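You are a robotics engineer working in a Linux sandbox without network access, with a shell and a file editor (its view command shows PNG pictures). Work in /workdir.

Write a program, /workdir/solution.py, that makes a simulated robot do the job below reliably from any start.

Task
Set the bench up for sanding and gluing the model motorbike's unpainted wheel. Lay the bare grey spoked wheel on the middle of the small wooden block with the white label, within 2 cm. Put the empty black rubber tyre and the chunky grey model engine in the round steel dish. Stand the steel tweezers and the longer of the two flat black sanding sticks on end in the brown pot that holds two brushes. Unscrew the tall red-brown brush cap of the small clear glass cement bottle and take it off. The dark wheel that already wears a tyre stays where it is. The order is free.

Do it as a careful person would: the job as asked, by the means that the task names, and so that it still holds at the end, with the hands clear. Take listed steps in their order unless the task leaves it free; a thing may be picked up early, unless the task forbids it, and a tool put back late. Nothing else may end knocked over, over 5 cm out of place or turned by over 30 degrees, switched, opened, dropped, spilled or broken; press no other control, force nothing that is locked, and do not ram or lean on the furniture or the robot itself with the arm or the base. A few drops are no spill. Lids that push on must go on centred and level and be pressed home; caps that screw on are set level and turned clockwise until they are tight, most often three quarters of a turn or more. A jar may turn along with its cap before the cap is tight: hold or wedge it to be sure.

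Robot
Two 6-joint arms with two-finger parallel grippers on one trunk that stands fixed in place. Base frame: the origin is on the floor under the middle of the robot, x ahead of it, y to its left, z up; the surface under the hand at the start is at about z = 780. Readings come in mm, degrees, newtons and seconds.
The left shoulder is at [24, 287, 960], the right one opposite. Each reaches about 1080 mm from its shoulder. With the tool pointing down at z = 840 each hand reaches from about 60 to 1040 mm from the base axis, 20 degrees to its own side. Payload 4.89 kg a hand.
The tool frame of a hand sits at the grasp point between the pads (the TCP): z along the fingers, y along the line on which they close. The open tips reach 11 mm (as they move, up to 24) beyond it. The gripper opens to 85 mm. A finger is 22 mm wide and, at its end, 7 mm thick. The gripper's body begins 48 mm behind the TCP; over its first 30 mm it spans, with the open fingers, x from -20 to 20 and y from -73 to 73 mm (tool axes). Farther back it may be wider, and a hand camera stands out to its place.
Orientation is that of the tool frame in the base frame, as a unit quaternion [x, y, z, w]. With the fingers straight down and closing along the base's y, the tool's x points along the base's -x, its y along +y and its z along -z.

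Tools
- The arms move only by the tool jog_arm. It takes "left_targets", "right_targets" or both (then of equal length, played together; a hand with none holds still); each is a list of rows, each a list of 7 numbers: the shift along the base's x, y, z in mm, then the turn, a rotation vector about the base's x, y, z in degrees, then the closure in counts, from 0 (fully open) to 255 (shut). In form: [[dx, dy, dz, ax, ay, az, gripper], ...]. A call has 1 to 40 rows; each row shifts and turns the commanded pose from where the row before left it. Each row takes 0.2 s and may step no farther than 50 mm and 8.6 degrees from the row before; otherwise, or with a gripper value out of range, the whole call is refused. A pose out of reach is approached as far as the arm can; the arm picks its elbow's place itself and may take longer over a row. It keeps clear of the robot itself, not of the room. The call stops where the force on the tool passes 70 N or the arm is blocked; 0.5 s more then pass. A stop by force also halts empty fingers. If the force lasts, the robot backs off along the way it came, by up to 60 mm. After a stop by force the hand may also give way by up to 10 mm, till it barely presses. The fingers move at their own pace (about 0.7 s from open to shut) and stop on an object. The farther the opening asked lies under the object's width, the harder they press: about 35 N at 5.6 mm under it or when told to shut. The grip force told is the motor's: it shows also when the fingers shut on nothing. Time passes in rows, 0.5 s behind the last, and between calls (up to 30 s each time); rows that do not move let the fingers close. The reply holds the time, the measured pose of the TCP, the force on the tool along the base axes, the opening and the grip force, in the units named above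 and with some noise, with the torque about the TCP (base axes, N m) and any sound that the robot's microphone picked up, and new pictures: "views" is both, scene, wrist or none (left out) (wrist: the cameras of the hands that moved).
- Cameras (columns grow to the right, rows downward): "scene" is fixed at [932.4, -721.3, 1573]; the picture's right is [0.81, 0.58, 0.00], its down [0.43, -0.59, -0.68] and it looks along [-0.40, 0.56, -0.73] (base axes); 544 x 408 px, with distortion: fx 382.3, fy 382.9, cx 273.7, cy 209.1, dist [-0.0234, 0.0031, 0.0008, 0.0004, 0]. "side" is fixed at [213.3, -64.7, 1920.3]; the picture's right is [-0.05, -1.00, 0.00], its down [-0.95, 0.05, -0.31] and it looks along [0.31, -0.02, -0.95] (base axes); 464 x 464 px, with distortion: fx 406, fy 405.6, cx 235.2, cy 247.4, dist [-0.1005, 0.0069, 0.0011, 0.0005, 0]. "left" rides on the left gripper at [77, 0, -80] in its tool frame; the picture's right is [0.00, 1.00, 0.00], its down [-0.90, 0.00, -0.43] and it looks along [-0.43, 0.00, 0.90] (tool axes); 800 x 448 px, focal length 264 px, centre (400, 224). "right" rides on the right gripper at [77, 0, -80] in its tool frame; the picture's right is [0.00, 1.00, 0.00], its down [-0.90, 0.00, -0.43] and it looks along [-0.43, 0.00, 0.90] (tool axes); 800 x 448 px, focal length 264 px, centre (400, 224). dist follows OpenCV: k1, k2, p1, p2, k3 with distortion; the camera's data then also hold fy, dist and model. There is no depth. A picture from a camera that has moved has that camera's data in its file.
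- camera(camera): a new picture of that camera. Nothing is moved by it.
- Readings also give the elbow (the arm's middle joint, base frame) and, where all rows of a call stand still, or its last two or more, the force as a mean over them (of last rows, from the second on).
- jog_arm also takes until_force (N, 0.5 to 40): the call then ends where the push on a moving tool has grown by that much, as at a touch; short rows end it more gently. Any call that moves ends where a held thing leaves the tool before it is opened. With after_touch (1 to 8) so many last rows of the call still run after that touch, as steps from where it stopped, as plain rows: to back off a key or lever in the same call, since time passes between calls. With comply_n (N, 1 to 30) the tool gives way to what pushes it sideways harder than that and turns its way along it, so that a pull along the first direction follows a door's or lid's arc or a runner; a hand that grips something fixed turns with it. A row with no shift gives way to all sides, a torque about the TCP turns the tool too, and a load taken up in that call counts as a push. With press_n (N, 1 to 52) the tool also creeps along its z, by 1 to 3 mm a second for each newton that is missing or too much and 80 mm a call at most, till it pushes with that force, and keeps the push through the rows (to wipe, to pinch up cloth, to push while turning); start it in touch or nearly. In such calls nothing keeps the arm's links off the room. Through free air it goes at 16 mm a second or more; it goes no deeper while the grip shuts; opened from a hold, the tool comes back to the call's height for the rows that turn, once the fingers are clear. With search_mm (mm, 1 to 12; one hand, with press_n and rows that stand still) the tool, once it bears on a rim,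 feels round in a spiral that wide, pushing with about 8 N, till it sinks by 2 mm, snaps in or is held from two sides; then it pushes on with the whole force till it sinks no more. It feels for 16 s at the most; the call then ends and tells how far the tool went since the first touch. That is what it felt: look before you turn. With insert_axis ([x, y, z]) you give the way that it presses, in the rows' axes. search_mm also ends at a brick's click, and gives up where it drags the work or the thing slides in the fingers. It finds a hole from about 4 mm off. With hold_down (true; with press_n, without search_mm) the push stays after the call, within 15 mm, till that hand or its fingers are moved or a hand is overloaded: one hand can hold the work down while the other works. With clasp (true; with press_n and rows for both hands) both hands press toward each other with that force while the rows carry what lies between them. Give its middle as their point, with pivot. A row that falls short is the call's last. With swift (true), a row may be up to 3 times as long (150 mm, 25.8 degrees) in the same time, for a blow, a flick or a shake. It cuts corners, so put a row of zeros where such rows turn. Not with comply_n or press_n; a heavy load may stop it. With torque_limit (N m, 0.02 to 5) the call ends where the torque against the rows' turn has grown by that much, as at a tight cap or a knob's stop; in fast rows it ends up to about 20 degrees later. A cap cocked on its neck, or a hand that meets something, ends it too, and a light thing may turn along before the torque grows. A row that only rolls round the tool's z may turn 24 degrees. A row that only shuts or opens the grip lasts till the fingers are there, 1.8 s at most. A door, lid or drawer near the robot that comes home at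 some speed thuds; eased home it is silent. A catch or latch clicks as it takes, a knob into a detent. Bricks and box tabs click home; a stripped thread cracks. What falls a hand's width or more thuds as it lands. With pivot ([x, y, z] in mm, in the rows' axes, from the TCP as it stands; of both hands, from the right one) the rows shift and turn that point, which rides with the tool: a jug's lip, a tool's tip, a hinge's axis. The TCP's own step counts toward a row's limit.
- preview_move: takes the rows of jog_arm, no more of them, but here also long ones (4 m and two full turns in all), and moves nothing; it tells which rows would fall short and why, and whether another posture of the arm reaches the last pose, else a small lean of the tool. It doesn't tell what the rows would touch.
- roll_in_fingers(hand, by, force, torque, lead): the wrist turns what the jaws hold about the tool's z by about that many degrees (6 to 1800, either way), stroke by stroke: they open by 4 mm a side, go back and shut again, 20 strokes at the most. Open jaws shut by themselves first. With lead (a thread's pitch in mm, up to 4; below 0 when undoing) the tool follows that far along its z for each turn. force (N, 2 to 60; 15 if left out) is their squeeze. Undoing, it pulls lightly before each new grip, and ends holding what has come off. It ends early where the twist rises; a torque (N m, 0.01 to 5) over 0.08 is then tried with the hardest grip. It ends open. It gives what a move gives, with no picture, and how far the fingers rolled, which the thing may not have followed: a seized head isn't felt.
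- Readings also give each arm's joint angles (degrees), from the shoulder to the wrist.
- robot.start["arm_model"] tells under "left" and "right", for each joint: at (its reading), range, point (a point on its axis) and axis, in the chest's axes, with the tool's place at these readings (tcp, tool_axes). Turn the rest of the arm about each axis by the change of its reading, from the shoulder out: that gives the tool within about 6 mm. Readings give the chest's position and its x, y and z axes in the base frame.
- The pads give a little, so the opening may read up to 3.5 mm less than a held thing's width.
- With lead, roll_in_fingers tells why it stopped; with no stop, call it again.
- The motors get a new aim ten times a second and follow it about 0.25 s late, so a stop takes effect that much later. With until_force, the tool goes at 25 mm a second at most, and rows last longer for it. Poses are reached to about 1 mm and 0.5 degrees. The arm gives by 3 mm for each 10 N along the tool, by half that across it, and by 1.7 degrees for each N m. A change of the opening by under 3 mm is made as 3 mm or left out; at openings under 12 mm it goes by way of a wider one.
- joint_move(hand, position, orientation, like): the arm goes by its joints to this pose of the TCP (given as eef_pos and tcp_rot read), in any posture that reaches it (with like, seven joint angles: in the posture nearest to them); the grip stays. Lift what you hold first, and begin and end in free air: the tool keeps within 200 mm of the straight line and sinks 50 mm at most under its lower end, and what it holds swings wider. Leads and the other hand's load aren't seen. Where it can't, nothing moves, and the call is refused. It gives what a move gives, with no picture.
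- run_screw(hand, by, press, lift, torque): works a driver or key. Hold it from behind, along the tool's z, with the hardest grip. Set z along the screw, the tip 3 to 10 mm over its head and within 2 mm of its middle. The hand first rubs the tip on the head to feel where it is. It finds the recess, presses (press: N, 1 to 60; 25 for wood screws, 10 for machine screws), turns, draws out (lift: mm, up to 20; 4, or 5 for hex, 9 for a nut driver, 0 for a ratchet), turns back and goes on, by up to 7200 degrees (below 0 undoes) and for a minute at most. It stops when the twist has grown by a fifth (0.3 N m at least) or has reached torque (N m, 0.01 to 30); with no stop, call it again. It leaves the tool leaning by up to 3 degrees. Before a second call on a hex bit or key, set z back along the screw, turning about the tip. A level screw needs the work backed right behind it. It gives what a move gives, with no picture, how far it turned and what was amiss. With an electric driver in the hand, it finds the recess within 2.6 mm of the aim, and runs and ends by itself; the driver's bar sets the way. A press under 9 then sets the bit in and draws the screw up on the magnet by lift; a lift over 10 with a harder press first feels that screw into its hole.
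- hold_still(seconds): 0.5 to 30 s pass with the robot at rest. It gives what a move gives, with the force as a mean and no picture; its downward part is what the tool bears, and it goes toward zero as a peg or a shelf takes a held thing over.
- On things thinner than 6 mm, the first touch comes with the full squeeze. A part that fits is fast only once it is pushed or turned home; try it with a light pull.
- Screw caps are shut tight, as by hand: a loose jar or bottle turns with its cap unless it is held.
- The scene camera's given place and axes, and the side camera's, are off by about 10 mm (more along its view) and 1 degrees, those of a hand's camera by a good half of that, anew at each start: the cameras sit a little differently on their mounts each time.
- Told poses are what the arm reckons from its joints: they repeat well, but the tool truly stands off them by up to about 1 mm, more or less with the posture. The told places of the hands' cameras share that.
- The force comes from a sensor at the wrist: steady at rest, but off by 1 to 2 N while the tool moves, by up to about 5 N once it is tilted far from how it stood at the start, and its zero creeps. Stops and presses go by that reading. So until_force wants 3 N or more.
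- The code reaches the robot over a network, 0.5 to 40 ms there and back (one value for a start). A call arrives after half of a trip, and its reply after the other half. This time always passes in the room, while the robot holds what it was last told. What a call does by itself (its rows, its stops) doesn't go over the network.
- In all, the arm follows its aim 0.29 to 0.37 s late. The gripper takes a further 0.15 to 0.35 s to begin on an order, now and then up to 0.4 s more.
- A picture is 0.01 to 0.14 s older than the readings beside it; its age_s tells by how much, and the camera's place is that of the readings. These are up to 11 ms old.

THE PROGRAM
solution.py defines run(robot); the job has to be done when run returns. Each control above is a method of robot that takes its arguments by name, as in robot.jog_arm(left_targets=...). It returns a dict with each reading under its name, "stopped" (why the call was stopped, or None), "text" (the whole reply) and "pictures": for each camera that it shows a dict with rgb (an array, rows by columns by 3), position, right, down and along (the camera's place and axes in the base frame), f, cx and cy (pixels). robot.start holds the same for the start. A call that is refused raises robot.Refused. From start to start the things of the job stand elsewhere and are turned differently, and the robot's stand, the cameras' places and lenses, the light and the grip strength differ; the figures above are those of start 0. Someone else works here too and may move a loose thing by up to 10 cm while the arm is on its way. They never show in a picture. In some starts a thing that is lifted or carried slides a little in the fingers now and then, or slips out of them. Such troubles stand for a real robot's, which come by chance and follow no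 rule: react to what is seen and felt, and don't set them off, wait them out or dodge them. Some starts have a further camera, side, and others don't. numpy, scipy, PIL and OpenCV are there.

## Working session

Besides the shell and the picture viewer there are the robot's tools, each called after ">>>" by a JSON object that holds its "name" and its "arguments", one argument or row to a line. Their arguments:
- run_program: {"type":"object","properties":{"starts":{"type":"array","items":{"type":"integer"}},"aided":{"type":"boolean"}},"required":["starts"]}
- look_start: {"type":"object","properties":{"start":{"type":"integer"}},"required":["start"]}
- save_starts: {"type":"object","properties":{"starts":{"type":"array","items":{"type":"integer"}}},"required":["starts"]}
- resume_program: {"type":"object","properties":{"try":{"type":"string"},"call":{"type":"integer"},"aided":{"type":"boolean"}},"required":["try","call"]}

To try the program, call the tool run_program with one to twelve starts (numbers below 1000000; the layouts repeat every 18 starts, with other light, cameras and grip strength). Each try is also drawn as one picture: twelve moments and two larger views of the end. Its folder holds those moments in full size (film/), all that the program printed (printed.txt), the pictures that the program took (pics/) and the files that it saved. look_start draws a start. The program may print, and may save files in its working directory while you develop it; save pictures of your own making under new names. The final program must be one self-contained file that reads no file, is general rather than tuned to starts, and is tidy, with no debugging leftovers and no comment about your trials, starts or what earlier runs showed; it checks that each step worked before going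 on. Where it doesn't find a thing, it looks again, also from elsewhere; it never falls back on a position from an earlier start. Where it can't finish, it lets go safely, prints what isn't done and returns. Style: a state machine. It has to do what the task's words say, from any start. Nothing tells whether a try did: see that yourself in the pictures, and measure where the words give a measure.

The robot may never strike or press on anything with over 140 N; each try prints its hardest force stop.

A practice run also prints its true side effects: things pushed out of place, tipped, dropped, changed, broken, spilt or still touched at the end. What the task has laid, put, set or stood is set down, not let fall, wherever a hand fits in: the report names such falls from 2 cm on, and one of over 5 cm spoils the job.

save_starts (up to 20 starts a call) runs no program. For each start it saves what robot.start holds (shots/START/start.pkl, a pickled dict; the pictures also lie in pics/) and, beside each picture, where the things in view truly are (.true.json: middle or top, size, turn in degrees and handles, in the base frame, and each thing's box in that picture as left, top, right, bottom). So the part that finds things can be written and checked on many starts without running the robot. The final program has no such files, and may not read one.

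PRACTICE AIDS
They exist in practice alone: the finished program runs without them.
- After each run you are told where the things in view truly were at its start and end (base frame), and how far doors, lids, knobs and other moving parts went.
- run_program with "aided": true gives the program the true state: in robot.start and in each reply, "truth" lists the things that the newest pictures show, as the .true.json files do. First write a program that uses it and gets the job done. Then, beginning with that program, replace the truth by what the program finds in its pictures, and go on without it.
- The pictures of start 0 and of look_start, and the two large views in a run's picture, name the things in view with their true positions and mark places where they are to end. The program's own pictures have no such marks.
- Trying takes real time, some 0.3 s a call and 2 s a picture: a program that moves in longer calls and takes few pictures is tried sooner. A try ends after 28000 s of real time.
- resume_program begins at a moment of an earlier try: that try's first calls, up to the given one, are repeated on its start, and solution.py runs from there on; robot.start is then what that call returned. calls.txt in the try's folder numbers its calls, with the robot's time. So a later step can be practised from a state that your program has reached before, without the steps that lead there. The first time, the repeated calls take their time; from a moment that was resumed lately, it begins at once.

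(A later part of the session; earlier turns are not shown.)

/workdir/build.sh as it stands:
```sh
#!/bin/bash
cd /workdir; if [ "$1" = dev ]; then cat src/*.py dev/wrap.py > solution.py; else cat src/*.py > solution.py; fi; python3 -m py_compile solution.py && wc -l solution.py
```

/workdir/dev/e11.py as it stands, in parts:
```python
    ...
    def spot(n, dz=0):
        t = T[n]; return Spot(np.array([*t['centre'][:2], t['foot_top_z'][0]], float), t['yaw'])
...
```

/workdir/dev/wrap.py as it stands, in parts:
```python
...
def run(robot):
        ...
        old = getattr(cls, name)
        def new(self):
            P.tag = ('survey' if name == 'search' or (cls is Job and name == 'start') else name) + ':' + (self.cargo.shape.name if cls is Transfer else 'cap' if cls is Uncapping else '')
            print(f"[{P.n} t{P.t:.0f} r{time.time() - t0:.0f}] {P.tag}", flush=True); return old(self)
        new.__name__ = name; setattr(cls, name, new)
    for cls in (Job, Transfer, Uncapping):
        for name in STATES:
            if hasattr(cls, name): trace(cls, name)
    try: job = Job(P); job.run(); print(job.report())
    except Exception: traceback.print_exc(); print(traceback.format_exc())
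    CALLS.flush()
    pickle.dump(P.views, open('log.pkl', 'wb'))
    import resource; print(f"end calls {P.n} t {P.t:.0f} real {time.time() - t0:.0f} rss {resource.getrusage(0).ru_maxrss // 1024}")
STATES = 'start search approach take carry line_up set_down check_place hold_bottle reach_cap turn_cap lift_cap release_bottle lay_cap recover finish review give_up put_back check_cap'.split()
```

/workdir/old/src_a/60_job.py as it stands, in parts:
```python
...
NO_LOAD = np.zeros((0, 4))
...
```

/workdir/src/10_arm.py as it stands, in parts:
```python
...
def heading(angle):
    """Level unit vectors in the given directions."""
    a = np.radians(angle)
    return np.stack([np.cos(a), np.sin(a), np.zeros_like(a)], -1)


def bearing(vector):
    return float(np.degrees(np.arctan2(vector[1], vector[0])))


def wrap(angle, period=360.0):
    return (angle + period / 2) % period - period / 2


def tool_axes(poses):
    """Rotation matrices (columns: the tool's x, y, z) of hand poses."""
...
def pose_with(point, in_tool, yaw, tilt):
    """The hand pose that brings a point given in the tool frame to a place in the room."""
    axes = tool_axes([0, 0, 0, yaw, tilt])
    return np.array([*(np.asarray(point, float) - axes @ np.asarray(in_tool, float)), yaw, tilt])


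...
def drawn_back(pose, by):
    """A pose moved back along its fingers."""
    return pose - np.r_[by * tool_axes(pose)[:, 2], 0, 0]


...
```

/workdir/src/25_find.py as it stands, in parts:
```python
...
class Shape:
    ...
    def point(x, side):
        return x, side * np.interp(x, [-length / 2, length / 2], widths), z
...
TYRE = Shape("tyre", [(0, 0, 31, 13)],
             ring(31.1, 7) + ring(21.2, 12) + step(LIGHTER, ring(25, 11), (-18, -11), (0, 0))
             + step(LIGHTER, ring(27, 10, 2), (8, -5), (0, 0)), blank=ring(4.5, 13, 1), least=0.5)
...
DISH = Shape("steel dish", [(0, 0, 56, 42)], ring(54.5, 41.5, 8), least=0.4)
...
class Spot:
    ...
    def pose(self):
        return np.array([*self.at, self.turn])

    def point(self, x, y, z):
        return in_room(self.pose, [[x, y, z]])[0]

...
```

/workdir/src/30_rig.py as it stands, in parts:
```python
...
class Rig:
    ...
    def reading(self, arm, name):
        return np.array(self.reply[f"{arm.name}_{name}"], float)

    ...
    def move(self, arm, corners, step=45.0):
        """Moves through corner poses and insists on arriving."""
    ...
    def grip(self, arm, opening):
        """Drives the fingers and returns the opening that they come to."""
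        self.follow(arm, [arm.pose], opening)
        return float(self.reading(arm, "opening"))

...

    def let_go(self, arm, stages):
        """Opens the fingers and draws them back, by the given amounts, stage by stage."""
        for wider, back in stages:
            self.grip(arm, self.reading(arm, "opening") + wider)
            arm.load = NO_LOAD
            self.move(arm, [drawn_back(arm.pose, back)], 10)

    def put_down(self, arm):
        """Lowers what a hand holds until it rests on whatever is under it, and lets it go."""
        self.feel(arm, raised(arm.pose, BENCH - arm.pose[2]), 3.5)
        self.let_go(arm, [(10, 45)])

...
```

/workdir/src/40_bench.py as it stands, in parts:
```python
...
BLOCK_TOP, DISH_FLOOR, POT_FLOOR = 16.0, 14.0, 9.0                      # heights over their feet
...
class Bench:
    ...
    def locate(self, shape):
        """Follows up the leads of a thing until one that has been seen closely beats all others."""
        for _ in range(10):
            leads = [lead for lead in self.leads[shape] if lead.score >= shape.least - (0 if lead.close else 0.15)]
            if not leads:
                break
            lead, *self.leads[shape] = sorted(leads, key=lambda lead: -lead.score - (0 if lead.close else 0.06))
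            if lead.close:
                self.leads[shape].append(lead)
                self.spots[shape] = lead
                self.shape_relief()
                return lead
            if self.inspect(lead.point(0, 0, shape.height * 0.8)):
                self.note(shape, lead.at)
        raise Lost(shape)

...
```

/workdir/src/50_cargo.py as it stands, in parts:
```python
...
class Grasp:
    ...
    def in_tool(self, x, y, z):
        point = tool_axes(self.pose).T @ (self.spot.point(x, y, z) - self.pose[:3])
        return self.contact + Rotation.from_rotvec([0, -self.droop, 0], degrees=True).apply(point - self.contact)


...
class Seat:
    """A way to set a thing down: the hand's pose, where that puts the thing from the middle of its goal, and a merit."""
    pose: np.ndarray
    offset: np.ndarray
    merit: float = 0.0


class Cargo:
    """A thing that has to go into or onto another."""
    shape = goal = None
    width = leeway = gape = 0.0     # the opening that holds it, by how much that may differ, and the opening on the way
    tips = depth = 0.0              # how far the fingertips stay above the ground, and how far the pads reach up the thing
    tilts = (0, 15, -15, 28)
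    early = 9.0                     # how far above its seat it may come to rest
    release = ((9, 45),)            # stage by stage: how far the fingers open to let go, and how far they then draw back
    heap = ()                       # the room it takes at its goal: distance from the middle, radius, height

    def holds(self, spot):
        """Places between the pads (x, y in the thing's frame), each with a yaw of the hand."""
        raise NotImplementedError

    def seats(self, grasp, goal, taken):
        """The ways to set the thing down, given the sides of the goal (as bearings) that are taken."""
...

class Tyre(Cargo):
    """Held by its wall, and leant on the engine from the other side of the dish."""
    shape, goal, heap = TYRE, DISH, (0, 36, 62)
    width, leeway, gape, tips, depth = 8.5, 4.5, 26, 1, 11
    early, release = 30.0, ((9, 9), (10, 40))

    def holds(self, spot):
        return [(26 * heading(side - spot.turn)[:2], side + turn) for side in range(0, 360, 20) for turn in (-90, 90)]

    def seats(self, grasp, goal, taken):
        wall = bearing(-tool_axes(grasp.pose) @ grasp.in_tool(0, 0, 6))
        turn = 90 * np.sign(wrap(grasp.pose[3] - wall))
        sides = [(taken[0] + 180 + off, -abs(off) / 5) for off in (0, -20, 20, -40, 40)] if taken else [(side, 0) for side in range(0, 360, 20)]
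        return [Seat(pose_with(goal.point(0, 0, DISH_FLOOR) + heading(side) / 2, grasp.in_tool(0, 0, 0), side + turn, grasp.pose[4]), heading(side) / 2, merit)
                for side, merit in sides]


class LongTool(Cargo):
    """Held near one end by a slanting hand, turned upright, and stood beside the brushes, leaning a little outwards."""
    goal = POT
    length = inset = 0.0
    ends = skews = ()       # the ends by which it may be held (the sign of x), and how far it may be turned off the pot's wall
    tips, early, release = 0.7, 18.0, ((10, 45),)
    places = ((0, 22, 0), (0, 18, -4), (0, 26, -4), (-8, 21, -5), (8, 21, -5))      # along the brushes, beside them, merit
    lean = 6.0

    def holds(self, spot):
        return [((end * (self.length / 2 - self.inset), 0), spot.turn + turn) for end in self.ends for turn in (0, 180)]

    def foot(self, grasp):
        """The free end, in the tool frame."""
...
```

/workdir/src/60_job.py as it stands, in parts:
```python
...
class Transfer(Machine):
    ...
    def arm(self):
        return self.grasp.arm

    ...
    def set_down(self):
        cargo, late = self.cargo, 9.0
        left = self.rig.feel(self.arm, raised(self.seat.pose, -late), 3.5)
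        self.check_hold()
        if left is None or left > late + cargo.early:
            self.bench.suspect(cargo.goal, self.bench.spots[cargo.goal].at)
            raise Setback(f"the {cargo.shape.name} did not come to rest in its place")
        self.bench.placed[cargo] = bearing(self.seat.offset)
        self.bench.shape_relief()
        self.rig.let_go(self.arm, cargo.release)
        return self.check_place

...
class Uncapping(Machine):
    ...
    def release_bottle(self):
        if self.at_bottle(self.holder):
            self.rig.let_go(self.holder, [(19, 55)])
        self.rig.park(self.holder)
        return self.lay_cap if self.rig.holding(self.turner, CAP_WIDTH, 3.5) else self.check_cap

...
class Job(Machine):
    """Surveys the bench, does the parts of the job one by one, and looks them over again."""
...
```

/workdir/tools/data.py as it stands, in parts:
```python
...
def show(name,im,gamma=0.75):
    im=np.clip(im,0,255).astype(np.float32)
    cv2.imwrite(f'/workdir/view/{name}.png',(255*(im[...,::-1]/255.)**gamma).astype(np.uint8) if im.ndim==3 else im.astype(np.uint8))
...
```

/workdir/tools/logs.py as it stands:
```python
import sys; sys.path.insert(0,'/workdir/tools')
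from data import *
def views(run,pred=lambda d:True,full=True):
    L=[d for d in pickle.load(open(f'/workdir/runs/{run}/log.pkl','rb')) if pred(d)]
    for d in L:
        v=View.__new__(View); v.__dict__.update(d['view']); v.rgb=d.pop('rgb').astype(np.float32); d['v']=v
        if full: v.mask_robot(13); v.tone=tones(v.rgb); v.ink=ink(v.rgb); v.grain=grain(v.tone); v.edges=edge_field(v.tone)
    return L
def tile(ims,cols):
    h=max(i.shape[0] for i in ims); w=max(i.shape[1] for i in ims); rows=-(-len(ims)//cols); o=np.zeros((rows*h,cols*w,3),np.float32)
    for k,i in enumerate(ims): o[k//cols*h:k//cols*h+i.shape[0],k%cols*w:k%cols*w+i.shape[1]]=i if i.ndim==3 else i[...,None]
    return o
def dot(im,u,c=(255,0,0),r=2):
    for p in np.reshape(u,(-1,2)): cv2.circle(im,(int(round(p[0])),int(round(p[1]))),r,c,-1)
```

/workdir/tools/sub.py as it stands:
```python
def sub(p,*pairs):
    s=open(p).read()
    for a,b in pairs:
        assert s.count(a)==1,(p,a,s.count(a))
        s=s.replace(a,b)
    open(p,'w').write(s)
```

```bash
cd /workdir && cat tools/sub.py && python3 - <<'E'
import sys; sys.path.insert(0,'tools')
from sub import sub
s=open('src/50_cargo.py').read()
a=s.index('class Tyre(Cargo):'); b=s.index('class LongTool')
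new='''class Tyre(Cargo):
    """Held from outside, so that it can't hook on a finger, and tips between the pads as it comes to lean on the engine."""
    shape, goal, heap = TYRE, DISH, (0, 36, 62)
    width, leeway, gape, tips, depth = 60, 6, 74, 2, 11
    early, release = 30.0, ((7, 45),)

    def holds(self, spot):
        return [((0, 0), yaw) for yaw in range(0, 360, 15)]

    def seats(self, grasp, goal, taken):
        sides = [(taken[0] + 180 + off, -abs(off) / 3) for off in (0, -15, 15, -30, 30)] if taken else [(side, 0) for side in range(0, 360, 20)]
        return [Seat(pose_with(goal.point(0, 0, DISH_FLOOR) + 2 * heading(side), grasp.in_tool(0, 0, 0), side + turn, grasp.pose[4]), 2 * heading(side), merit)
                for side, merit in sides for turn in (0, 180)]


'''
open('src/50_cargo.py','w').write(s[:a]+new+s[b:])
sub('src/40_bench.py',("leads = [lead for lead in self.leads[shape] if lead.score >= shape.least - (0 if lead.close else 0.15)]","leads = [lead for lead in self.leads[shape] if lead.score >= shape.least or not lead.close]"))
sub('dev/wrap.py',("    try: job = Job(P); job.run()","""    try:
        job = Job(P)
        if ONLY:
            job.waiting = [c for c in job.waiting if c.shape.name in ONLY]
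            if 'cap' not in ONLY: job.uncap = job.finish
        job.run()"""),("STATES = 'start","ONLY = ['engine', 'tyre']\nSTATES = 'start"))
E
sed -n '/try:$/,/except/p' dev/wrap.py | tail -8; ./build.sh dev; cat dev/t_plan2.py | head -50
```

```text
def sub(p,*pairs):
    s=open(p).read()
    for a,b in pairs:
        assert s.count(a)==1,(p,a,s.count(a))
        s=s.replace(a,b)
    open(p,'w').write(s)
    try:
        job = Job(P)
        if ONLY:
            job.waiting = [c for c in job.waiting if c.shape.name in ONLY]
            if 'cap' not in ONLY: job.uncap = job.finish
        job.run(); print(job.report())
    except Exception: traceback.print_exc(); print(traceback.format_exc())
1812 solution.py
import sys,os; os.environ['OMP_NUM_THREADS']=os.environ['OPENBLAS_NUM_THREADS']='1'; sys.path.insert(0,'tools')
from data import *
import multiprocessing as mp
class Fake:
    def __init__(s,k): s.start=start(k)
jit=float(sys.argv[2])
def route(rig,arm,goal):
    r=next(rig.routes(arm,arm.pose,goal),None)
    if r is None: raise Setback(f'noroute {arm.name} {arm.pose.round()} {np.round(goal)}')
    arm.pose=np.array(goal,float); return r
def one(k):
    rng=np.random.default_rng(int(sys.argv[1])*100+k)
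    T=truth(k); 
    if 'dish' in T: T['steel parts dish']=dict(centre=T['dish']['top'],yaw=0)
    rig=Rig(Fake(k)); B=Bench(rig); B.heights[:]=MAT; rig.left.pose=rig.left.rest; rig.right.pose=rig.right.rest
    bot=np.array(T['glass cement bottle']['centre'][:2]); rig.lamp=np.array([*(bot+[-89,601]),1168])
    for xy,r,z in ((bot+[-254,-197],35,830),(bot+[-199,-81],45,820)): B.heights[np.linalg.norm(BENCH_GRID.points()-xy,axis=-1)<r]=z
    for sh in SHAPES:
        if NAMES[sh.name] not in T: print('missing',k,sh.name); continue
        c,yaw=true_at(T,sh); B.spots[sh]=Spot(np.array([*c,780 if sh in (BLOCK,DISH,POT) else 783.])+jit*heading(rng.uniform(0,360)),yaw+(rng.uniform(-180,180) if jit else 0))
    out=[]; t0=time.time(); B.shape_relief()
    def look(sh):
        v=next(B.viewpoints(B.spots[sh].point(0,0,sh.height*.8)),None)
        if v is None: raise Setback('noview '+sh.name)
        route(rig,rig.other(v[0]),rig.other(v[0]).rest)
        for p in v[1]: route(rig,v[0],p)
    for c in (Wheel(),Engine(),Tyre(),Tweezers(),Stick()):
        try:
            look(c.goal); look(c.shape)
            taken=[s for o,s in B.placed.items() if o.goal is c.goal]
            B.shape_relief(c.shape); g=choose_grasp(rig,c,B.spots[c.shape],B.spots[c.goal],taken,[])
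            if g is None: raise Setback('nograsp')
            gp=rig.gaps(g.arm,g.pose,c.gape,rig.other(g.arm).rest)[:,0]; B.shape_relief()
            route(rig,rig.other(g.arm),rig.other(g.arm).rest); g.arm.opening=c.gape; route(rig,g.arm,rig.above(g.arm,g.pose,20))
            B.remove(c.shape); g.arm.load=c.balls(g); g.arm.opening=c.width
            s=choose_seat(rig,c,g,B.spots[c.goal],taken)
            if s is None: raise Setback('noseat')
            sp=rig.gaps(g.arm,s.pose)[:,0]
            g.arm.pose=raised(g.pose,15); r=route(rig,g.arm,rig.above(g.arm,s.pose,20)); g.arm.pose=drawn_back(s.pose,45); g.arm.load=NO_LOAD
            crowd=c.goal is POT and any(abs(wrap(bearing(s.offset)-t))<60 for t in taken)
            B.placed[c]=bearing(s.offset); B.shape_relief(); look(c.goal)
            out.append(f"{g.arm.name[0]} t{g.pose[4]:.0f} {min(gp[0],sp[0]):.0f}/{min(gp[1],sp[1]):.0f}{'D' if len(r)>3 else ''}{' CROWD' if crowd else ''}"+(f" o{np.linalg.norm(s.offset[:2]):.0f}" if c.goal is POT else ''))
        except (Setback,KeyError) as e: out.append('FAIL '+str(e)[:90]); rig.left.load=rig.right.load=NO_LOAD; rig.left.pose=rig.left.rest; rig.right.pose=rig.right.rest
    try:
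        look(BOTTLE)
        B.shape_relief(BOTTLE); hs=choose_hands(rig,B.spots[BOTTLE],[]); B.shape_relief()
        if hs is None: raise Setback(f'nohands {B.spots[BOTTLE].at.round()}')
        h,y,t,mid=hs; route(rig,t,t.rest); h.opening=62; route(rig,h,drawn_back(holding_pose(B.spots[BOTTLE],y),55))
        h.pose=holding_pose(B.spots[BOTTLE],y); h.opening=41; t.opening=41; tg=rig.gaps(t,[turning_pose(B.spots[BOTTLE],mid+d) for d in (-30,0,30)])[0].min()
        out.append(f"hold {h.name[0]} {y:.0f}/{mid:.0f} {tg:.0f} {rig.gaps(h,h.pose,41,t.rest)[0,0]:.0f}"); route(rig,t,rig.above(t,turning_pose(B.spots[BOTTLE],mid-30),45))
```

>>> {"name": "run_program", "arguments": {
  "starts": [103,106,101],
  "aided": true
}}

```text
start 103: the program ran to its end; ended at 449 s after 415 calls; force stops 0; side effects: none; picture: runs/021_start103/film.png
truly, at the start (base frame, mm): grey spoked wheel middle [871.0, 200.0, 791.0], turned -82.0 degrees; wooden display base middle [545.0, 427.0, 789.0], turned 20.0 degrees; black rubber tyre middle [886.0, 322.0, 790.0]; dish top [399.0, 127.0, 794.0], turned -51.0 degrees; grey model engine middle [783.0, 216.0, 796.0], turned 26.0 degrees; steel tweezers middle [745.0, 107.0, 788.0], turned 117.0 degrees; brush pot middle [377.0, -154.0, 822.0], turned -167.0 degrees; broad sanding stick middle [902.0, -100.0, 785.0], turned -154.0 degrees; glass cement bottle middle [929.0, 12.0, 806.0], turned -94.0 degrees; timer dial middle [675.0, -185.0, 828.0], turned to 0.0 degrees (shut 0.0, open 355.0); green paint brush middle [363.0, -168.0, 848.0], turned -77.0 degrees; white paint brush middle [358.0, -147.0, 848.0], turned -77.0 degrees; kitchen timer middle [675.0, -185.0, 797.0], turned -90.0 degrees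; right mouse button middle [756.0, -85.0, 810.0], turned to -0.0 degrees (shut 0.0, open 2.0); black computer mouse middle [730.0, -69.0, 801.0], turned -87.0 degrees; left mouse button middle [753.0, -50.0, 810.0], turned to -0.0 degrees (shut 0.0, open 2.0)
truly, at the end (base frame, mm): grey spoked wheel middle [871.0, 200.0, 791.0], turned -82.0 degrees; wooden display base middle [545.0, 427.0, 789.0], turned 20.0 degrees; black rubber tyre middle [884.0, 324.0, 790.0]; dish top [399.0, 127.0, 794.0], turned -51.0 degrees; grey model engine middle [402.0, 138.0, 807.0], turned -23.0 degrees; brush pot middle [377.0, -154.0, 822.0], turned -167.0 degrees; broad sanding stick middle [902.0, -100.0, 785.0], turned -154.0 degrees; glass cement bottle middle [929.0, 12.0, 806.0], turned -94.0 degrees; wooden stirrer middle [657.0, 755.0, 781.0], turned -88.0 degrees
truly, parts that move: timer dial turns from 0 (shut) to 355 (open) degrees: 0 at the start, 0 to 0 on the way, 0 at the end; right mouse button turns from 0 (shut) to 2 (open) degrees: -0 at the start, -0 to -0 on the way, -0 at the end; left mouse button turns from 0 (shut) to 2 (open) degrees: -0 at the start, -0 to -0 on the way, -0 at the end; lamp head turns from -25 (shut) to 45 (open) degrees: 0 at the start, 0 to 0 on the way, 0 at the end; tweezer leg turns from 0 (shut) to 6 (open) degrees: -0 at the start, -0 to -0 on the way, -0 at the end; scroll wheel turns from 0 (shut) to 360 (open) degrees: 0 at the start, 0 to 0 on the way, 0 at the end; nipper handle turns from 0 (shut) to 18 (open) degrees: -0 at the start, -0 to -0 on the way, -0 at the end
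      ! call 137: stopped in row 1 (left hand): the held thing left the tool; the commanded pose is now the measured one
take: the fingers did not shut on the tyre
take: the fingers did not shut on the tyre
take: the fingers did not shut on the tyre
take: the fingers did not shut on the tyre
take: the fingers did not shut on the tyre
take: the fingers did not shut on the tyre
take: the fingers did not shut on the tyre
take: the fingers did not shut on the tyre
take: the fingers did not shut on the tyre
take: the fingers did not shut on the tyre
take: the fingers did not shut on the tyre
Not done: the wheel is not at the wooden block; the tyre is not at the steel dish; the tweezers is not at the brush pot; the sanding stick is not at the brush pot; the cap is not off the bottle
end calls 415 t 449 real 1031 rss 567

start 106: the program ran to its end; ended at 470 s after 410 calls; force stops 0; side effects: none; picture: runs/021_start106/film.png
truly, at the start (base frame, mm): grey spoked wheel middle [632.0, 57.0, 791.0], turned 113.0 degrees; wooden display base middle [389.0, 463.0, 789.0], turned -171.0 degrees; black rubber tyre middle [736.0, 272.0, 790.0]; dish top [384.0, 179.0, 794.0], turned 88.0 degrees; grey model engine middle [642.0, 135.0, 796.0], turned -177.0 degrees; steel tweezers middle [661.0, 177.0, 788.0], turned 1.0 degrees; brush pot middle [227.0, -139.0, 822.0], turned 136.0 degrees; broad sanding stick middle [752.0, -150.0, 785.0], turned -154.0 degrees; glass cement bottle middle [779.0, -38.0, 806.0], turned -94.0 degrees; narrow sprue middle [648.0, 357.0, 787.0], turned -90.0 degrees; timer dial middle [525.0, -235.0, 828.0], turned to 0.0 degrees (shut 0.0, open 355.0); left mouse button middle [603.0, -100.0, 810.0], turned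 to -0.0 degrees (shut 0.0, open 2.0); right mouse button middle [606.0, -135.0, 810.0], turned to -0.0 degrees (shut 0.0, open 2.0); black computer mouse middle [580.0, -119.0, 801.0], turned -87.0 degrees; scroll wheel middle [612.0, -117.0, 802.0], turned to 0.0 degrees (shut 0.0, open 360.0); tweezer leg middle [653.0, 171.0, 788.0], turned to -0.0 degrees (shut 0.0, open 6.0)
truly, at the end (base frame, mm): grey spoked wheel middle [632.0, 57.0, 791.0], turned 113.0 degrees; wooden display base middle [389.0, 463.0, 789.0], turned -171.0 degrees; black rubber tyre middle [732.0, 274.0, 790.0]; dish top [384.0, 179.0, 794.0], turned 88.0 degrees; grey model engine middle [393.0, 193.0, 807.0], turned 156.0 degrees; steel tweezers middle [661.0, 177.0, 788.0], turned 1.0 degrees; brush pot middle [227.0, -139.0, 822.0], turned 136.0 degrees; broad sanding stick middle [752.0, -150.0, 785.0], turned -154.0 degrees; glass cement bottle middle [779.0, -38.0, 806.0], turned -94.0 degrees; wooden stirrer middle [507.0, 705.0, 781.0], turned -88.0 degrees; yellow paint brush middle [542.0, 691.0, 782.0], turned -96.0 degrees; blue paint brush middle [581.0, 715.0, 783.0], turned -85.0 degrees; lamp head middle [690.0, 568.0, 1173.0], turned to 0.0 degrees (shut -25.0, open 45.0); red paint brush middle [616.0, 705.0, 782.0], turned -92.0 degrees; magnifying glass middle [600.0, -600.0, 789.0], turned -20.0 degrees; pencil middle [550.0, -475.0, 784.0], turned -2.0 degrees
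truly, parts that move: timer dial turns from 0 (shut) to 355 (open) degrees: 0 at the start, 0 to 0 on the way, 0 at the end; left mouse button turns from 0 (shut) to 2 (open) degrees: -0 at the start, -0 to -0 on the way, -0 at the end; right mouse button turns from 0 (shut) to 2 (open) degrees: -0 at the start, -0 to -0 on the way, -0 at the end; scroll wheel turns from 0 (shut) to 360 (open) degrees: 0 at the start, 0 to 0 on the way, 0 at the end; tweezer leg turns from 0 (shut) to 6 (open) degrees: -0 at the start, -0 to -0 on the way, -0 at the end; lamp head turns from -25 (shut) to 45 (open) degrees: 0 at the start, 0 to 0 on the way, 0 at the end; nipper handle turns from 0 (shut) to 18 (open) degrees: -0 at the start, -0 to -0 on the way, -0 at the end
take: the fingers did not come down beside the tyre
take: the fingers did not shut on the tyre
take: the fingers did not shut on the tyre
take: the fingers did not shut on the tyre
take: the fingers did not shut on the tyre
take: the fingers did not shut on the tyre
take: the fingers did not shut on the tyre
take: the fingers did not shut on the tyre
take: the fingers did not shut on the tyre
approach: the tyre is no longer where it was
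take: the fingers did not shut on the tyre
Not done: the wheel is not at the wooden block; the tyre is not at the steel dish; the tweezers is not at the brush pot; the sanding stick is not at the brush pot; the cap is not off the bottle
end calls 410 t 470 real 971 rss 566

start 101: the program ran to its end; ended at 466 s after 419 calls; force stops 0; side effects: none; picture: runs/021_start101/film.png
truly, at the start (base frame, mm): grey spoked wheel middle [696.0, -25.0, 791.0], turned 0.0 degrees; wooden display base middle [360.0, 302.0, 789.0], turned 25.0 degrees; black rubber tyre middle [737.0, 222.0, 790.0]; dish top [247.0, 92.0, 794.0], turned 38.0 degrees; grey model engine middle [496.0, 19.0, 793.0], turned -124.0 degrees; steel tweezers middle [661.0, 66.0, 788.0], turned 75.0 degrees; brush pot middle [399.0, -375.0, 822.0], turned -51.0 degrees; broad sanding stick middle [752.0, -200.0, 785.0], turned -154.0 degrees; glass cement bottle middle [779.0, -88.0, 806.0], turned -94.0 degrees; right mouse button middle [606.0, -185.0, 810.0], turned to -0.0 degrees (shut 0.0, open 2.0); left mouse button middle [603.0, -150.0, 810.0], turned to -0.0 degrees (shut 0.0, open 2.0); timer dial middle [525.0, -285.0, 828.0], turned to 0.0 degrees (shut 0.0, open 355.0); scroll wheel middle [612.0, -167.0, 802.0], turned to 0.0 degrees (shut 0.0, open 360.0); black computer mouse middle [580.0, -169.0, 801.0], turned -87.0 degrees; nipper handle middle [709.0, -169.0, 787.0], turned to -0.0 degrees (shut 0.0, open 18.0); brown brush cap middle [779.0, -88.0, 817.0], turned -94.0 degrees
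truly, at the end (base frame, mm): grey spoked wheel middle [696.0, -25.0, 791.0], turned 0.0 degrees; wooden display base middle [360.0, 302.0, 789.0], turned 25.0 degrees; black rubber tyre middle [735.0, 223.0, 790.0]; dish top [247.0, 92.0, 794.0], turned 38.0 degrees; grey model engine middle [233.0, 99.0, 807.0], turned -107.0 degrees; steel tweezers middle [660.0, 66.0, 788.0], turned 75.0 degrees; brush pot middle [399.0, -375.0, 822.0], turned -51.0 degrees; broad sanding stick middle [752.0, -200.0, 785.0], turned -154.0 degrees; glass cement bottle middle [779.0, -88.0, 806.0], turned -94.0 degrees; wooden stirrer middle [507.0, 655.0, 781.0], turned -88.0 degrees; yellow paint brush middle [542.0, 640.0, 782.0], turned -96.0 degrees; white paint brush middle [401.0, -395.0, 848.0], turned 39.0 degrees; pencil middle [550.0, -525.0, 784.0], turned -2.0 degrees; green paint brush middle [418.0, -381.0, 848.0], turned 39.0 degrees; magnifying glass middle [600.0, -650.0, 789.0], turned -20.0 degrees; lamp head middle [690.0, 518.0, 1173.0], turned to 0.0 degrees (shut -25.0, open 45.0)
truly, parts that move: right mouse button turns from 0 (shut) to 2 (open) degrees: -0 at the start, -0 to -0 on the way, -0 at the end; left mouse button turns from 0 (shut) to 2 (open) degrees: -0 at the start, -0 to -0 on the way, -0 at the end; timer dial turns from 0 (shut) to 355 (open) degrees: 0 at the start, 0 to 0 on the way, 0 at the end; scroll wheel turns from 0 (shut) to 360 (open) degrees: 0 at the start, 0 to 0 on the way, 0 at the end; nipper handle turns from 0 (shut) to 18 (open) degrees: -0 at the start, -0 to -0 on the way, -0 at the end; lamp head turns from -25 (shut) to 45 (open) degrees: 0 at the start, 0 to 0 on the way, 0 at the end; tweezer leg turns from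 0 (shut) to 6 (open) degrees: -0 at the start, -0 to -0 on the way, -0 at the end
take: the fingers did not shut on the tyre
take: the fingers did not shut on the tyre
take: the fingers did not shut on the tyre
take: the fingers did not shut on the tyre
take: the fingers did not shut on the tyre
take: the fingers did not shut on the tyre
take: the fingers did not shut on the tyre
take: the fingers did not shut on the tyre
take: the fingers did not shut on the tyre
      ! call 383: stopped in row 1 (left hand): the held thing left the tool; the commanded pose is now the measured one
take: the fingers did not shut on the tyre
take: the fingers did not shut on the tyre
Not done: the wheel is not at the wooden block; the tyre is not at the steel dish; the tweezers is not at the brush pot; the sanding stick is not at the brush pot; the cap is not off the bottle
end calls 419 t 466 real 1024 rss 582
```

```bash
cd /workdir && for r in 103 106 101; do grep -A4 "take:tyre" runs/021_start$r/log.txt | grep -v "^--" | grep "feel\|squeeze" | paste - - | cut -c1-150; echo; done; awk '/== 13[3-8] /,/^$/' runs/021_start103/replies.txt | grep "==\|left_opening\|left_grip" | head -40
```

```text
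      feel 15.7 at [886.5 323.5 803.8   0.2  -0.2]	      squeeze 51.4 4.7
      feel 15.7 at [884.5 324.  805.9 -29.9  14.9]	      squeeze 51.4 4.3
      feel 9.9 at [887.4 322.1 797.7  30.1  -0.1]	      squeeze 52.2 3.4
      feel 14.9 at [885.4 322.3 803.9  -0.2   0.2]	      squeeze 51.1 4.3
      feel 9.7 at [ 887.3  322.3  797.8 -149.9   -0. ]	      squeeze 52.5 3.3
      feel 9.5 at [884.7 319.6 799.9  60.   14.9]	      squeeze 52.5 6.1
      feel 15.4 at [885.3 322.7 804.4 -30.    0.3]	      squeeze 50.0 5.1
      feel 13.0 at [883.9 324.6 804.1  -0.3  14.9]	      squeeze 51.4 4.9
      feel 9.5 at [886.9 322.9 797.6  30.1  -0.2]	      squeeze 50.7 5.7
      feel 9.6 at [ 883.8  322.8  800.  -119.9  -15. ]	      squeeze 50.7 6.3
      feel 15.7 at [881.4 325.5 806.1 150.  -14.6]	      squeeze 50.7 4.3

      feel 17.5 at [734.9 272.7 805.6 -45.1   0. ]	      feel 10.4 at [736.2 273.3 797.9  60.4   0. ]
      squeeze 52.1 4.7	      feel 16.7 at [734.2 273.7 803.9  -0.5  -0.2]
      squeeze 50.7 5.1	      feel 11.8 at [733.5 273.8 799.3 -89.8   0.2]
      squeeze 52.1 7.1	      feel 11.5 at [732.5 273.4 799.  -59.7   0.3]
      squeeze 51.1 6.4	      feel 16.0 at [735.  274.2 804.1 -15.5  -0.1]
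      squeeze 51.1 4.6	      feel 10.5 at [ 734.6  273.4  798.  -119.6   -0.1]
      squeeze 50.7 6.3	      feel 12.0 at [733.4 274.7 799.5  89.8  -0.2]
      squeeze 50.7 5.8	      feel 10.4 at [727.7 270.2 801.3  44.8  28.2]
      squeeze 51.7 5.3	      feel 10.2 at [731.9 270.6 801.2  90.1  27.8]
      squeeze 51.1 6.0	

      feel 16.5 at [735.7 221.3 804.  -45.    0.2]	      squeeze 52.5 4.3
      feel 11.0 at [735.7 221.6 798.5 -14.9  -0.5]	      squeeze 53.1 5.7
      feel 10.5 at [735.8 222.6 798.   59.9   0.1]	      squeeze 53.1 6.4
      feel 12.5 at [736.5 221.5 799.7 -74.8   0.3]	      squeeze 52.5 6.2
      feel 10.9 at [735.2 222.4 798.4  14.8  -0.4]	      squeeze 52.8 5.7
      feel 9.4 at [734.9 219.2 799.8  59.7  15.2]	      squeeze 53.1 5.6
      feel 11.0 at [737.7 221.8 800.9 -15.1 -15. ]	      squeeze 52.8 6.2
      feel 11.7 at [735.8 222.5 799.5 -89.7   0.2]	      squeeze 53.1 5.3
      feel 11.5 at [738.  220.2 801.4 -45.1 -14.9]	      squeeze 53.1 5.3
      feel 10.3 at [737.8 224.5 800.1  14.7 -15.2]	      squeeze 52.8 5.2
      feel 10.5 at [ 734.7  222.   798.  -119.9    0.1]	      squeeze 52.8 6.3

== 133 jog_arm take:tyre
left_opening: 74.0
left_grip_force: 0.6
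== 134 jog_arm take:tyre
left_opening: 74.0
left_grip_force: 0.2
== 135 jog_arm take:tyre
left_opening: 64.0
left_grip_force: 0.0
== 136 jog_arm take:tyre
left_opening: 61.0
left_grip_force: 0.0
== 137 jog_arm take:tyre
left_opening: 57.7
left_grip_force: 0.5
== 138 jog_arm take:tyre
left_opening: 53.6
left_grip_force: 2.7
== 139 jog_arm take:tyre
left_opening: 51.4
left_grip_force: 4.7
== 140 jog_arm recover:tyre
left_opening: 74.7
left_grip_force: 0.2
== 141 jog_arm recover:tyre
left_opening: 74.7
left_grip_force: 0.1
== 142 preview_move start:tyre
== 143 jog_arm start:tyre
left_opening: 74.7
left_grip_force: 0.1
== 144 camera start:tyre
== 145 preview_move start:tyre
== 146 jog_arm start:tyre
left_opening: 74.7
left_grip_force: 0.1
== 147 camera start:tyre
== 148 preview_move start:tyre
== 149 jog_arm start:tyre
left_opening: 74.7
```

```bash
cd /workdir && python3 - <<'E'
import sys; sys.path.insert(0,'tools')
from sub import sub
s=open('src/50_cargo.py').read()
a=s.index('class Tyre(Cargo):'); b=s.index('class LongTool')
new='''class Tyre(Cargo):
    """Held by its wall. Its far side is laid on the engine, and it is let go before it has tipped so far as to jam on a finger."""
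    shape, goal, heap = TYRE, DISH, (0, 36, 62)
    width, leeway, gape, tips, depth = 8.5, 4.5, 26, 1, 11
    early, release = 18.0, 12.0

    def holds(self, spot):
        return [(26 * heading(side - spot.turn)[:2], side + turn) for side in range(0, 360, 20) for turn in (-90, 90)]

    def seats(self, grasp, goal, taken):
        wall = bearing(-tool_axes(grasp.pose) @ grasp.in_tool(0, 0, 6))
        turn = 90 * np.sign(wrap(grasp.pose[3] - wall))
        sides = [(taken[0] + 180 + off, -abs(off) / 5) for off in (0, -20, 20, -40, 40)] if taken else [(side, 0) for side in range(0, 360, 20)]
        middle = goal.point(0, 0, DISH_FLOOR + (16 if taken else 0))
        return [Seat(pose_with(middle + heading(side), grasp.in_tool(0, 0, 0), side + turn, grasp.pose[4]), heading(side), merit, firm=not taken)
                for side, merit in sides]


'''
open('src/50_cargo.py','w').write(s[:a]+new+s[b:])
sub('src/50_cargo.py',
("""    merit: float = 0.0

""","""    merit: float = 0.0
    firm: bool = True       # whether the hand will feel the thing come to rest

"""),
("    release = ((9, 45),)            # stage by stage: how far the fingers open to let go, and how far they then draw back","    release = 9.0                   # how far the fingers open to let go"),
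("0.7, 18.0, ((10, 45),)","0.7, 18.0, 10.0"))
sub('src/30_rig.py',('''    def let_go(self, arm, stages):
        """Opens the fingers and draws them back, by the given amounts, stage by stage."""
        for wider, back in stages:
            self.grip(arm, self.reading(arm, "opening") + wider)
            arm.load = NO_LOAD
            self.move(arm, [drawn_back(arm.pose, back)], 10)
''','''    def let_go(self, arm, wider, back=45.0):
        """Opens the fingers and draws them back."""
        self.grip(arm, self.reading(arm, "opening") + wider)
        arm.load = NO_LOAD
        self.move(arm, [drawn_back(arm.pose, back)], 10)
'''),("self.let_go(arm, [(10, 45)])","self.let_go(arm, 12)"))
s=open('src/60_job.py').read().replace("[(19, 55)])","19, 55)"); open('src/60_job.py','w').write(s)
sub('src/60_job.py',("""        cargo, late = self.cargo, 9.0
""","""        cargo, late = self.cargo, 9.0 if self.seat.firm else 0.0
"""),("        if left is None or left > late + cargo.early:","        if self.seat.firm if left is None else left > late + cargo.early:"))
E
./build.sh dev
```

```text
1815 solution.py
```

>>> {"name": "run_program", "arguments": {
  "starts": [103,106,101],
  "aided": true
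}}

```text
start 103: the program ran to its end; ended at 191 s after 160 calls; force stops 0; side effects: tyre is still touched; picture: runs/022_start103/film.png
truly, at the start (base frame, mm): grey spoked wheel middle [871.0, 200.0, 791.0], turned -82.0 degrees; wooden display base middle [545.0, 427.0, 789.0], turned 20.0 degrees; black rubber tyre middle [886.0, 322.0, 790.0]; dish top [399.0, 127.0, 794.0], turned -51.0 degrees; grey model engine middle [783.0, 216.0, 796.0], turned 26.0 degrees; steel tweezers middle [745.0, 107.0, 788.0], turned 117.0 degrees; brush pot middle [377.0, -154.0, 822.0], turned -167.0 degrees; broad sanding stick middle [902.0, -100.0, 785.0], turned -154.0 degrees; glass cement bottle middle [929.0, 12.0, 806.0], turned -94.0 degrees; timer dial middle [675.0, -185.0, 828.0], turned to 0.0 degrees (shut 0.0, open 355.0); green paint brush middle [363.0, -168.0, 848.0], turned -77.0 degrees; white paint brush middle [358.0, -147.0, 848.0], turned -77.0 degrees; kitchen timer middle [675.0, -185.0, 797.0], turned -90.0 degrees; right mouse button middle [756.0, -85.0, 810.0], turned to -0.0 degrees (shut 0.0, open 2.0); black computer mouse middle [730.0, -69.0, 801.0], turned -87.0 degrees; left mouse button middle [753.0, -50.0, 810.0], turned to -0.0 degrees (shut 0.0, open 2.0)
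truly, at the end (base frame, mm): grey spoked wheel middle [871.0, 200.0, 791.0], turned -82.0 degrees; wooden display base middle [545.0, 427.0, 789.0], turned 20.0 degrees; black rubber tyre middle [320.0, 717.0, 1045.0]; dish top [399.0, 126.0, 794.0], turned -52.0 degrees; grey model engine middle [402.0, 138.0, 807.0], turned -24.0 degrees; steel tweezers middle [745.0, 107.0, 788.0], turned 117.0 degrees; brush pot middle [377.0, -154.0, 822.0], turned -167.0 degrees; broad sanding stick middle [902.0, -100.0, 785.0], turned -154.0 degrees; glass cement bottle middle [929.0, 12.0, 806.0], turned -94.0 degrees; wooden stirrer middle [657.0, 755.0, 781.0], turned -88.0 degrees
truly, parts that move: timer dial turns from 0 (shut) to 355 (open) degrees: 0 at the start, 0 to 0 on the way, 0 at the end; right mouse button turns from 0 (shut) to 2 (open) degrees: -0 at the start, -0 to -0 on the way, -0 at the end; left mouse button turns from 0 (shut) to 2 (open) degrees: -0 at the start, -0 to -0 on the way, -0 at the end; lamp head turns from -25 (shut) to 45 (open) degrees: 0 at the start, 0 to 0 on the way, 0 at the end; tweezer leg turns from 0 (shut) to 6 (open) degrees: -0 at the start, -0 to -0 on the way, -0 at the end; scroll wheel turns from 0 (shut) to 360 (open) degrees: 0 at the start, 0 to 0 on the way, 0 at the end; nipper handle turns from 0 (shut) to 18 (open) degrees: -0 at the start, -0 to -0 on the way, -0 at the end
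Not done: the wheel is not at the wooden block; the tweezers is not at the brush pot; the sanding stick is not at the brush pot; the cap is not off the bottle
end calls 160 t 191 real 489 rss 568

start 106: the program ran to its end; ended at 185 s after 159 calls; force stops 0; side effects: none; picture: runs/022_start106/film.png
truly, at the start (base frame, mm): grey spoked wheel middle [632.0, 57.0, 791.0], turned 113.0 degrees; wooden display base middle [389.0, 463.0, 789.0], turned -171.0 degrees; black rubber tyre middle [736.0, 272.0, 790.0]; dish top [384.0, 179.0, 794.0], turned 88.0 degrees; grey model engine middle [642.0, 135.0, 796.0], turned -177.0 degrees; steel tweezers middle [661.0, 177.0, 788.0], turned 1.0 degrees; brush pot middle [227.0, -139.0, 822.0], turned 136.0 degrees; broad sanding stick middle [752.0, -150.0, 785.0], turned -154.0 degrees; glass cement bottle middle [779.0, -38.0, 806.0], turned -94.0 degrees; narrow sprue middle [648.0, 357.0, 787.0], turned -90.0 degrees; timer dial middle [525.0, -235.0, 828.0], turned to 0.0 degrees (shut 0.0, open 355.0); left mouse button middle [603.0, -100.0, 810.0], turned to -0.0 degrees (shut 0.0, open 2.0); right mouse button middle [606.0, -135.0, 810.0], turned to -0.0 degrees (shut 0.0, open 2.0); black computer mouse middle [580.0, -119.0, 801.0], turned -87.0 degrees; scroll wheel middle [612.0, -117.0, 802.0], turned to 0.0 degrees (shut 0.0, open 360.0); tweezer leg middle [653.0, 171.0, 788.0], turned to -0.0 degrees (shut 0.0, open 6.0)
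truly, at the end (base frame, mm): grey spoked wheel middle [632.0, 57.0, 791.0], turned 113.0 degrees; wooden display base middle [389.0, 463.0, 789.0], turned -171.0 degrees; black rubber tyre middle [374.0, 168.0, 814.0]; dish top [382.0, 177.0, 794.0], turned 89.0 degrees; grey model engine middle [390.0, 190.0, 807.0], turned 151.0 degrees; steel tweezers middle [661.0, 177.0, 788.0], turned 1.0 degrees; brush pot middle [227.0, -139.0, 822.0], turned 136.0 degrees; broad sanding stick middle [752.0, -150.0, 785.0], turned -154.0 degrees; glass cement bottle middle [779.0, -38.0, 806.0], turned -94.0 degrees; wooden stirrer middle [507.0, 705.0, 781.0], turned -88.0 degrees; yellow paint brush middle [542.0, 691.0, 782.0], turned -96.0 degrees; blue paint brush middle [581.0, 715.0, 783.0], turned -85.0 degrees; lamp head middle [690.0, 568.0, 1173.0], turned to 0.0 degrees (shut -25.0, open 45.0); red paint brush middle [616.0, 705.0, 782.0], turned -92.0 degrees; magnifying glass middle [600.0, -600.0, 789.0], turned -20.0 degrees; pencil middle [550.0, -475.0, 784.0], turned -2.0 degrees
truly, parts that move: timer dial turns from 0 (shut) to 355 (open) degrees: 0 at the start, 0 to 0 on the way, 0 at the end; left mouse button turns from 0 (shut) to 2 (open) degrees: -0 at the start, -0 to -0 on the way, -0 at the end; right mouse button turns from 0 (shut) to 2 (open) degrees: -0 at the start, -0 to -0 on the way, -0 at the end; scroll wheel turns from 0 (shut) to 360 (open) degrees: 0 at the start, 0 to 0 on the way, 0 at the end; tweezer leg turns from 0 (shut) to 6 (open) degrees: -0 at the start, -0 to -0 on the way, -0 at the end; lamp head turns from -25 (shut) to 45 (open) degrees: 0 at the start, 0 to 0 on the way, 0 at the end; nipper handle turns from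 0 (shut) to 18 (open) degrees: -0 at the start, -0 to -0 on the way, -0 at the end
Not done: the wheel is not at the wooden block; the tweezers is not at the brush pot; the sanding stick is not at the brush pot; the cap is not off the bottle
end calls 159 t 185 real 404 rss 567

start 101: the program ran to its end; ended at 199 s after 160 calls; force stops 0; side effects: none; picture: runs/022_start101/film.png
truly, at the start (base frame, mm): grey spoked wheel middle [696.0, -25.0, 791.0], turned 0.0 degrees; wooden display base middle [360.0, 302.0, 789.0], turned 25.0 degrees; black rubber tyre middle [737.0, 222.0, 790.0]; dish top [247.0, 92.0, 794.0], turned 38.0 degrees; grey model engine middle [496.0, 19.0, 793.0], turned -124.0 degrees; steel tweezers middle [661.0, 66.0, 788.0], turned 75.0 degrees; brush pot middle [399.0, -375.0, 822.0], turned -51.0 degrees; broad sanding stick middle [752.0, -200.0, 785.0], turned -154.0 degrees; glass cement bottle middle [779.0, -88.0, 806.0], turned -94.0 degrees; right mouse button middle [606.0, -185.0, 810.0], turned to -0.0 degrees (shut 0.0, open 2.0); left mouse button middle [603.0, -150.0, 810.0], turned to -0.0 degrees (shut 0.0, open 2.0); timer dial middle [525.0, -285.0, 828.0], turned to 0.0 degrees (shut 0.0, open 355.0); scroll wheel middle [612.0, -167.0, 802.0], turned to 0.0 degrees (shut 0.0, open 360.0); black computer mouse middle [580.0, -169.0, 801.0], turned -87.0 degrees; nipper handle middle [709.0, -169.0, 787.0], turned to -0.0 degrees (shut 0.0, open 18.0); brown brush cap middle [779.0, -88.0, 817.0], turned -94.0 degrees
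truly, at the end (base frame, mm): grey spoked wheel middle [696.0, -25.0, 791.0], turned 0.0 degrees; wooden display base middle [360.0, 302.0, 789.0], turned 25.0 degrees; black rubber tyre middle [259.0, 84.0, 813.0]; dish top [249.0, 91.0, 794.0], turned 39.0 degrees; grey model engine middle [234.0, 97.0, 807.0], turned -106.0 degrees; steel tweezers middle [660.0, 66.0, 788.0], turned 75.0 degrees; brush pot middle [399.0, -375.0, 822.0], turned -51.0 degrees; broad sanding stick middle [752.0, -200.0, 785.0], turned -154.0 degrees; glass cement bottle middle [779.0, -88.0, 806.0], turned -94.0 degrees; wooden stirrer middle [507.0, 655.0, 781.0], turned -88.0 degrees; yellow paint brush middle [542.0, 640.0, 782.0], turned -96.0 degrees; white paint brush middle [401.0, -395.0, 848.0], turned 39.0 degrees; pencil middle [550.0, -525.0, 784.0], turned -2.0 degrees; green paint brush middle [418.0, -381.0, 848.0], turned 39.0 degrees; magnifying glass middle [600.0, -650.0, 789.0], turned -20.0 degrees; lamp head middle [690.0, 518.0, 1173.0], turned to 0.0 degrees (shut -25.0, open 45.0)
truly, parts that move: right mouse button turns from 0 (shut) to 2 (open) degrees: -0 at the start, -0 to -0 on the way, -0 at the end; left mouse button turns from 0 (shut) to 2 (open) degrees: -0 at the start, -0 to -0 on the way, -0 at the end; timer dial turns from 0 (shut) to 355 (open) degrees: 0 at the start, 0 to 0 on the way, 0 at the end; scroll wheel turns from 0 (shut) to 360 (open) degrees: 0 at the start, 0 to 0 on the way, 0 at the end; nipper handle turns from 0 (shut) to 18 (open) degrees: -0 at the start, -0 to -0 on the way, -0 at the end; lamp head turns from -25 (shut) to 45 (open) degrees: 0 at the start, 0 to 0 on the way, 0 at the end; tweezer leg turns from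 0 (shut) to 6 (open) degrees: -0 at the start, -0 to -0 on the way, -0 at the end
Not done: the wheel is not at the wooden block; the tweezers is not at the brush pot; the sanding stick is not at the brush pot; the cap is not off the bottle
end calls 160 t 199 real 451 rss 589
```

```bash
cd /workdir && for r in 103 106 101; do sed -n '/take:tyre/,/finish/p' runs/022_start$r/log.txt | cut -c1-150 | head -28; echo; done; python3 - <<'E'
import sys; sys.path.insert(0,'tools')
from logs import *
ims=[]
for r in ('103','106','101'):
    L=views('022_start'+r,lambda d:d['tag'] in('carry:tyre','check_place:tyre'),False)
    for d in L[:4]:
        ims.append(cv2.resize(d['v'].rgb[130:448,240:560],None,fx=1.25,fy=1.25))
show('a',tile(ims,4),0.7)
E
```

```text
[132 t157 r302] take:tyre
      feel 10.3 at [873.7 300.4 807.7 -30.3  -0.2]
      squeeze 8.5 16.1
      ~138 black rubber tyre [886. 321. 792.] -> [886. 321. 807.] yaw None->None
[138 t165 r348] carry:tyre
      located steel dish [400.3 127.5 781.4] 0 s 0.64 err [1.3 0.5] turn 0
      seat [386.8 104.1 836.9 -30.    0. ] off [-0.5 -0.9  0. ] m 11.0
      ~140 black rubber tyre [886. 321. 807.] -> [439. 132. 851.] yaw None->None
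      ~143 black rubber tyre [439. 132. 851.] -> [399. 124. 854.] yaw None->None
[143 t173 r408] line_up:tyre
[143 t173 r408] set_down:tyre
      ~144 black rubber tyre [399. 124. 854.] -> [399. 124. 821.] yaw None->None
      feel None at [386.8 104.1 836.9 -30.    0. ]
      ~145 black rubber tyre [399. 124. 821.] -> [401. 128. 822.] yaw None->None
      ~146 black rubber tyre [401. 128. 822.] -> [401. 128. 867.] yaw None->None
[146 t179 r441] check_place:tyre
      ~148 black rubber tyre [401. 128. 867.] -> [406. 160. 911.] yaw None->None
      ~151 black rubber tyre [406. 160. 911.] -> [490. 181. 912.] yaw None->None
      ~154 black rubber tyre [490. 181. 912.] -> [482.  94. 912.] yaw None->None
      ~157 black rubber tyre [482.  95. 912.] -> [398.  74. 911.] yaw None->None
      look steel dish at [400.3 127.5]: [530. 128.]0.40 [400. 258.]0.40 [270. 128.]0.40 [400.  -2.]0.40 [774. 314.]0.13 [ 374. -141.]0.13 [623. 306.]0
      located steel dish [399.8 126.9 782. ] 0 s 0.56 err [0.8 0.9] turn 0
      in_place tyre True [14. 18. 18.]0.19
[158 t185 r468] finish:

[132 t154 r302] take:tyre
      feel 9.7 at [710.6 263.9 806.5 -69.9   0.1]
      squeeze 9.7 11.1
      ~137 black rubber tyre [733. 272. 791.] -> [733. 272. 806.] yaw None->None
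[137 t161 r321] carry:tyre
      located steel dish [382.6 179.1 780.5] 0 s 0.71 err [-1.4  0.1] turn 0
      seat [369.1 155.7 836.  -30.    0. ] off [-0.5 -0.9  0. ] m 10.4
      ~139 black rubber tyre [733. 272. 806.] -> [421. 184. 849.] yaw None->None
      ~142 black rubber tyre [421. 184. 849.] -> [381. 176. 852.] yaw None->None
[142 t167 r351] line_up:tyre
[142 t167 r351] set_down:tyre
      ~143 black rubber tyre [381. 176. 852.] -> [381. 175. 821.] yaw None->None
      feel None at [369.1 155.7 836.  -30.    0. ]
      ~144 black rubber tyre [381. 175. 821.] -> [374. 168. 814.] yaw None->None
[145 t173 r371] check_place:tyre
      look steel dish at [382.6 179.1]: [513. 179.]0.40 [383. 309.]0.40 [253. 179.]0.40 [383.  49.]0.40 [ 908. -216.]0.21 [864.   4.]0.21 [386. 433.]0
      located steel dish [380.7 176.6 780.5] 0 s 0.79 err [-1.3 -0.4] turn 0
      in_place tyre True [-8. -8. 18.]0.28
[157 t179 r392] finish:

[132 t161 r308] take:tyre
      feel 9.9 at [ 755.8  205.3  806.7 -129.9    0. ]
      squeeze 9.1 14.3
      ~138 black rubber tyre [738. 220. 791.] -> [738. 220. 806.] yaw None->None
[138 t169 r336] carry:tyre
      located steel dish [247.5  92.2 780.5] 0 s 0.70 err [0.5 0.2] turn 0
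      seat [ 272.9   83.   836.  -110.     0. ] off [ 0.9 -0.3  0. ] m 9.7
      ~140 black rubber tyre [738. 220. 806.] -> [215.  70. 849.] yaw None->None
      ~143 black rubber tyre [215.  70. 849.] -> [251.  90. 853.] yaw None->None
[143 t177 r376] line_up:tyre
[143 t177 r376] set_down:tyre
      ~144 black rubber tyre [251.  90. 853.] -> [252.  90. 821.] yaw None->None
      feel None at [ 272.9   83.   836.  -110.     0. ]
      ~145 black rubber tyre [252.  90. 821.] -> [259.  85. 814.] yaw None->None
[146 t183 r419] check_place:tyre
      look steel dish at [247.5  92.2]: [378.  92.]0.40 [248. 222.]0.40 [118.  92.]0.40 [247. -38.]0.40 [859. -28.]0.19 [853.  24.]0.16 [248.  90.]0.7
      located steel dish [248.4  90.3 781.4] 0 s 0.70 err [-0.6 -0.7] turn 0
      in_place tyre True [15. -8. 18.]0.27
[158 t190 r438] finish:
```

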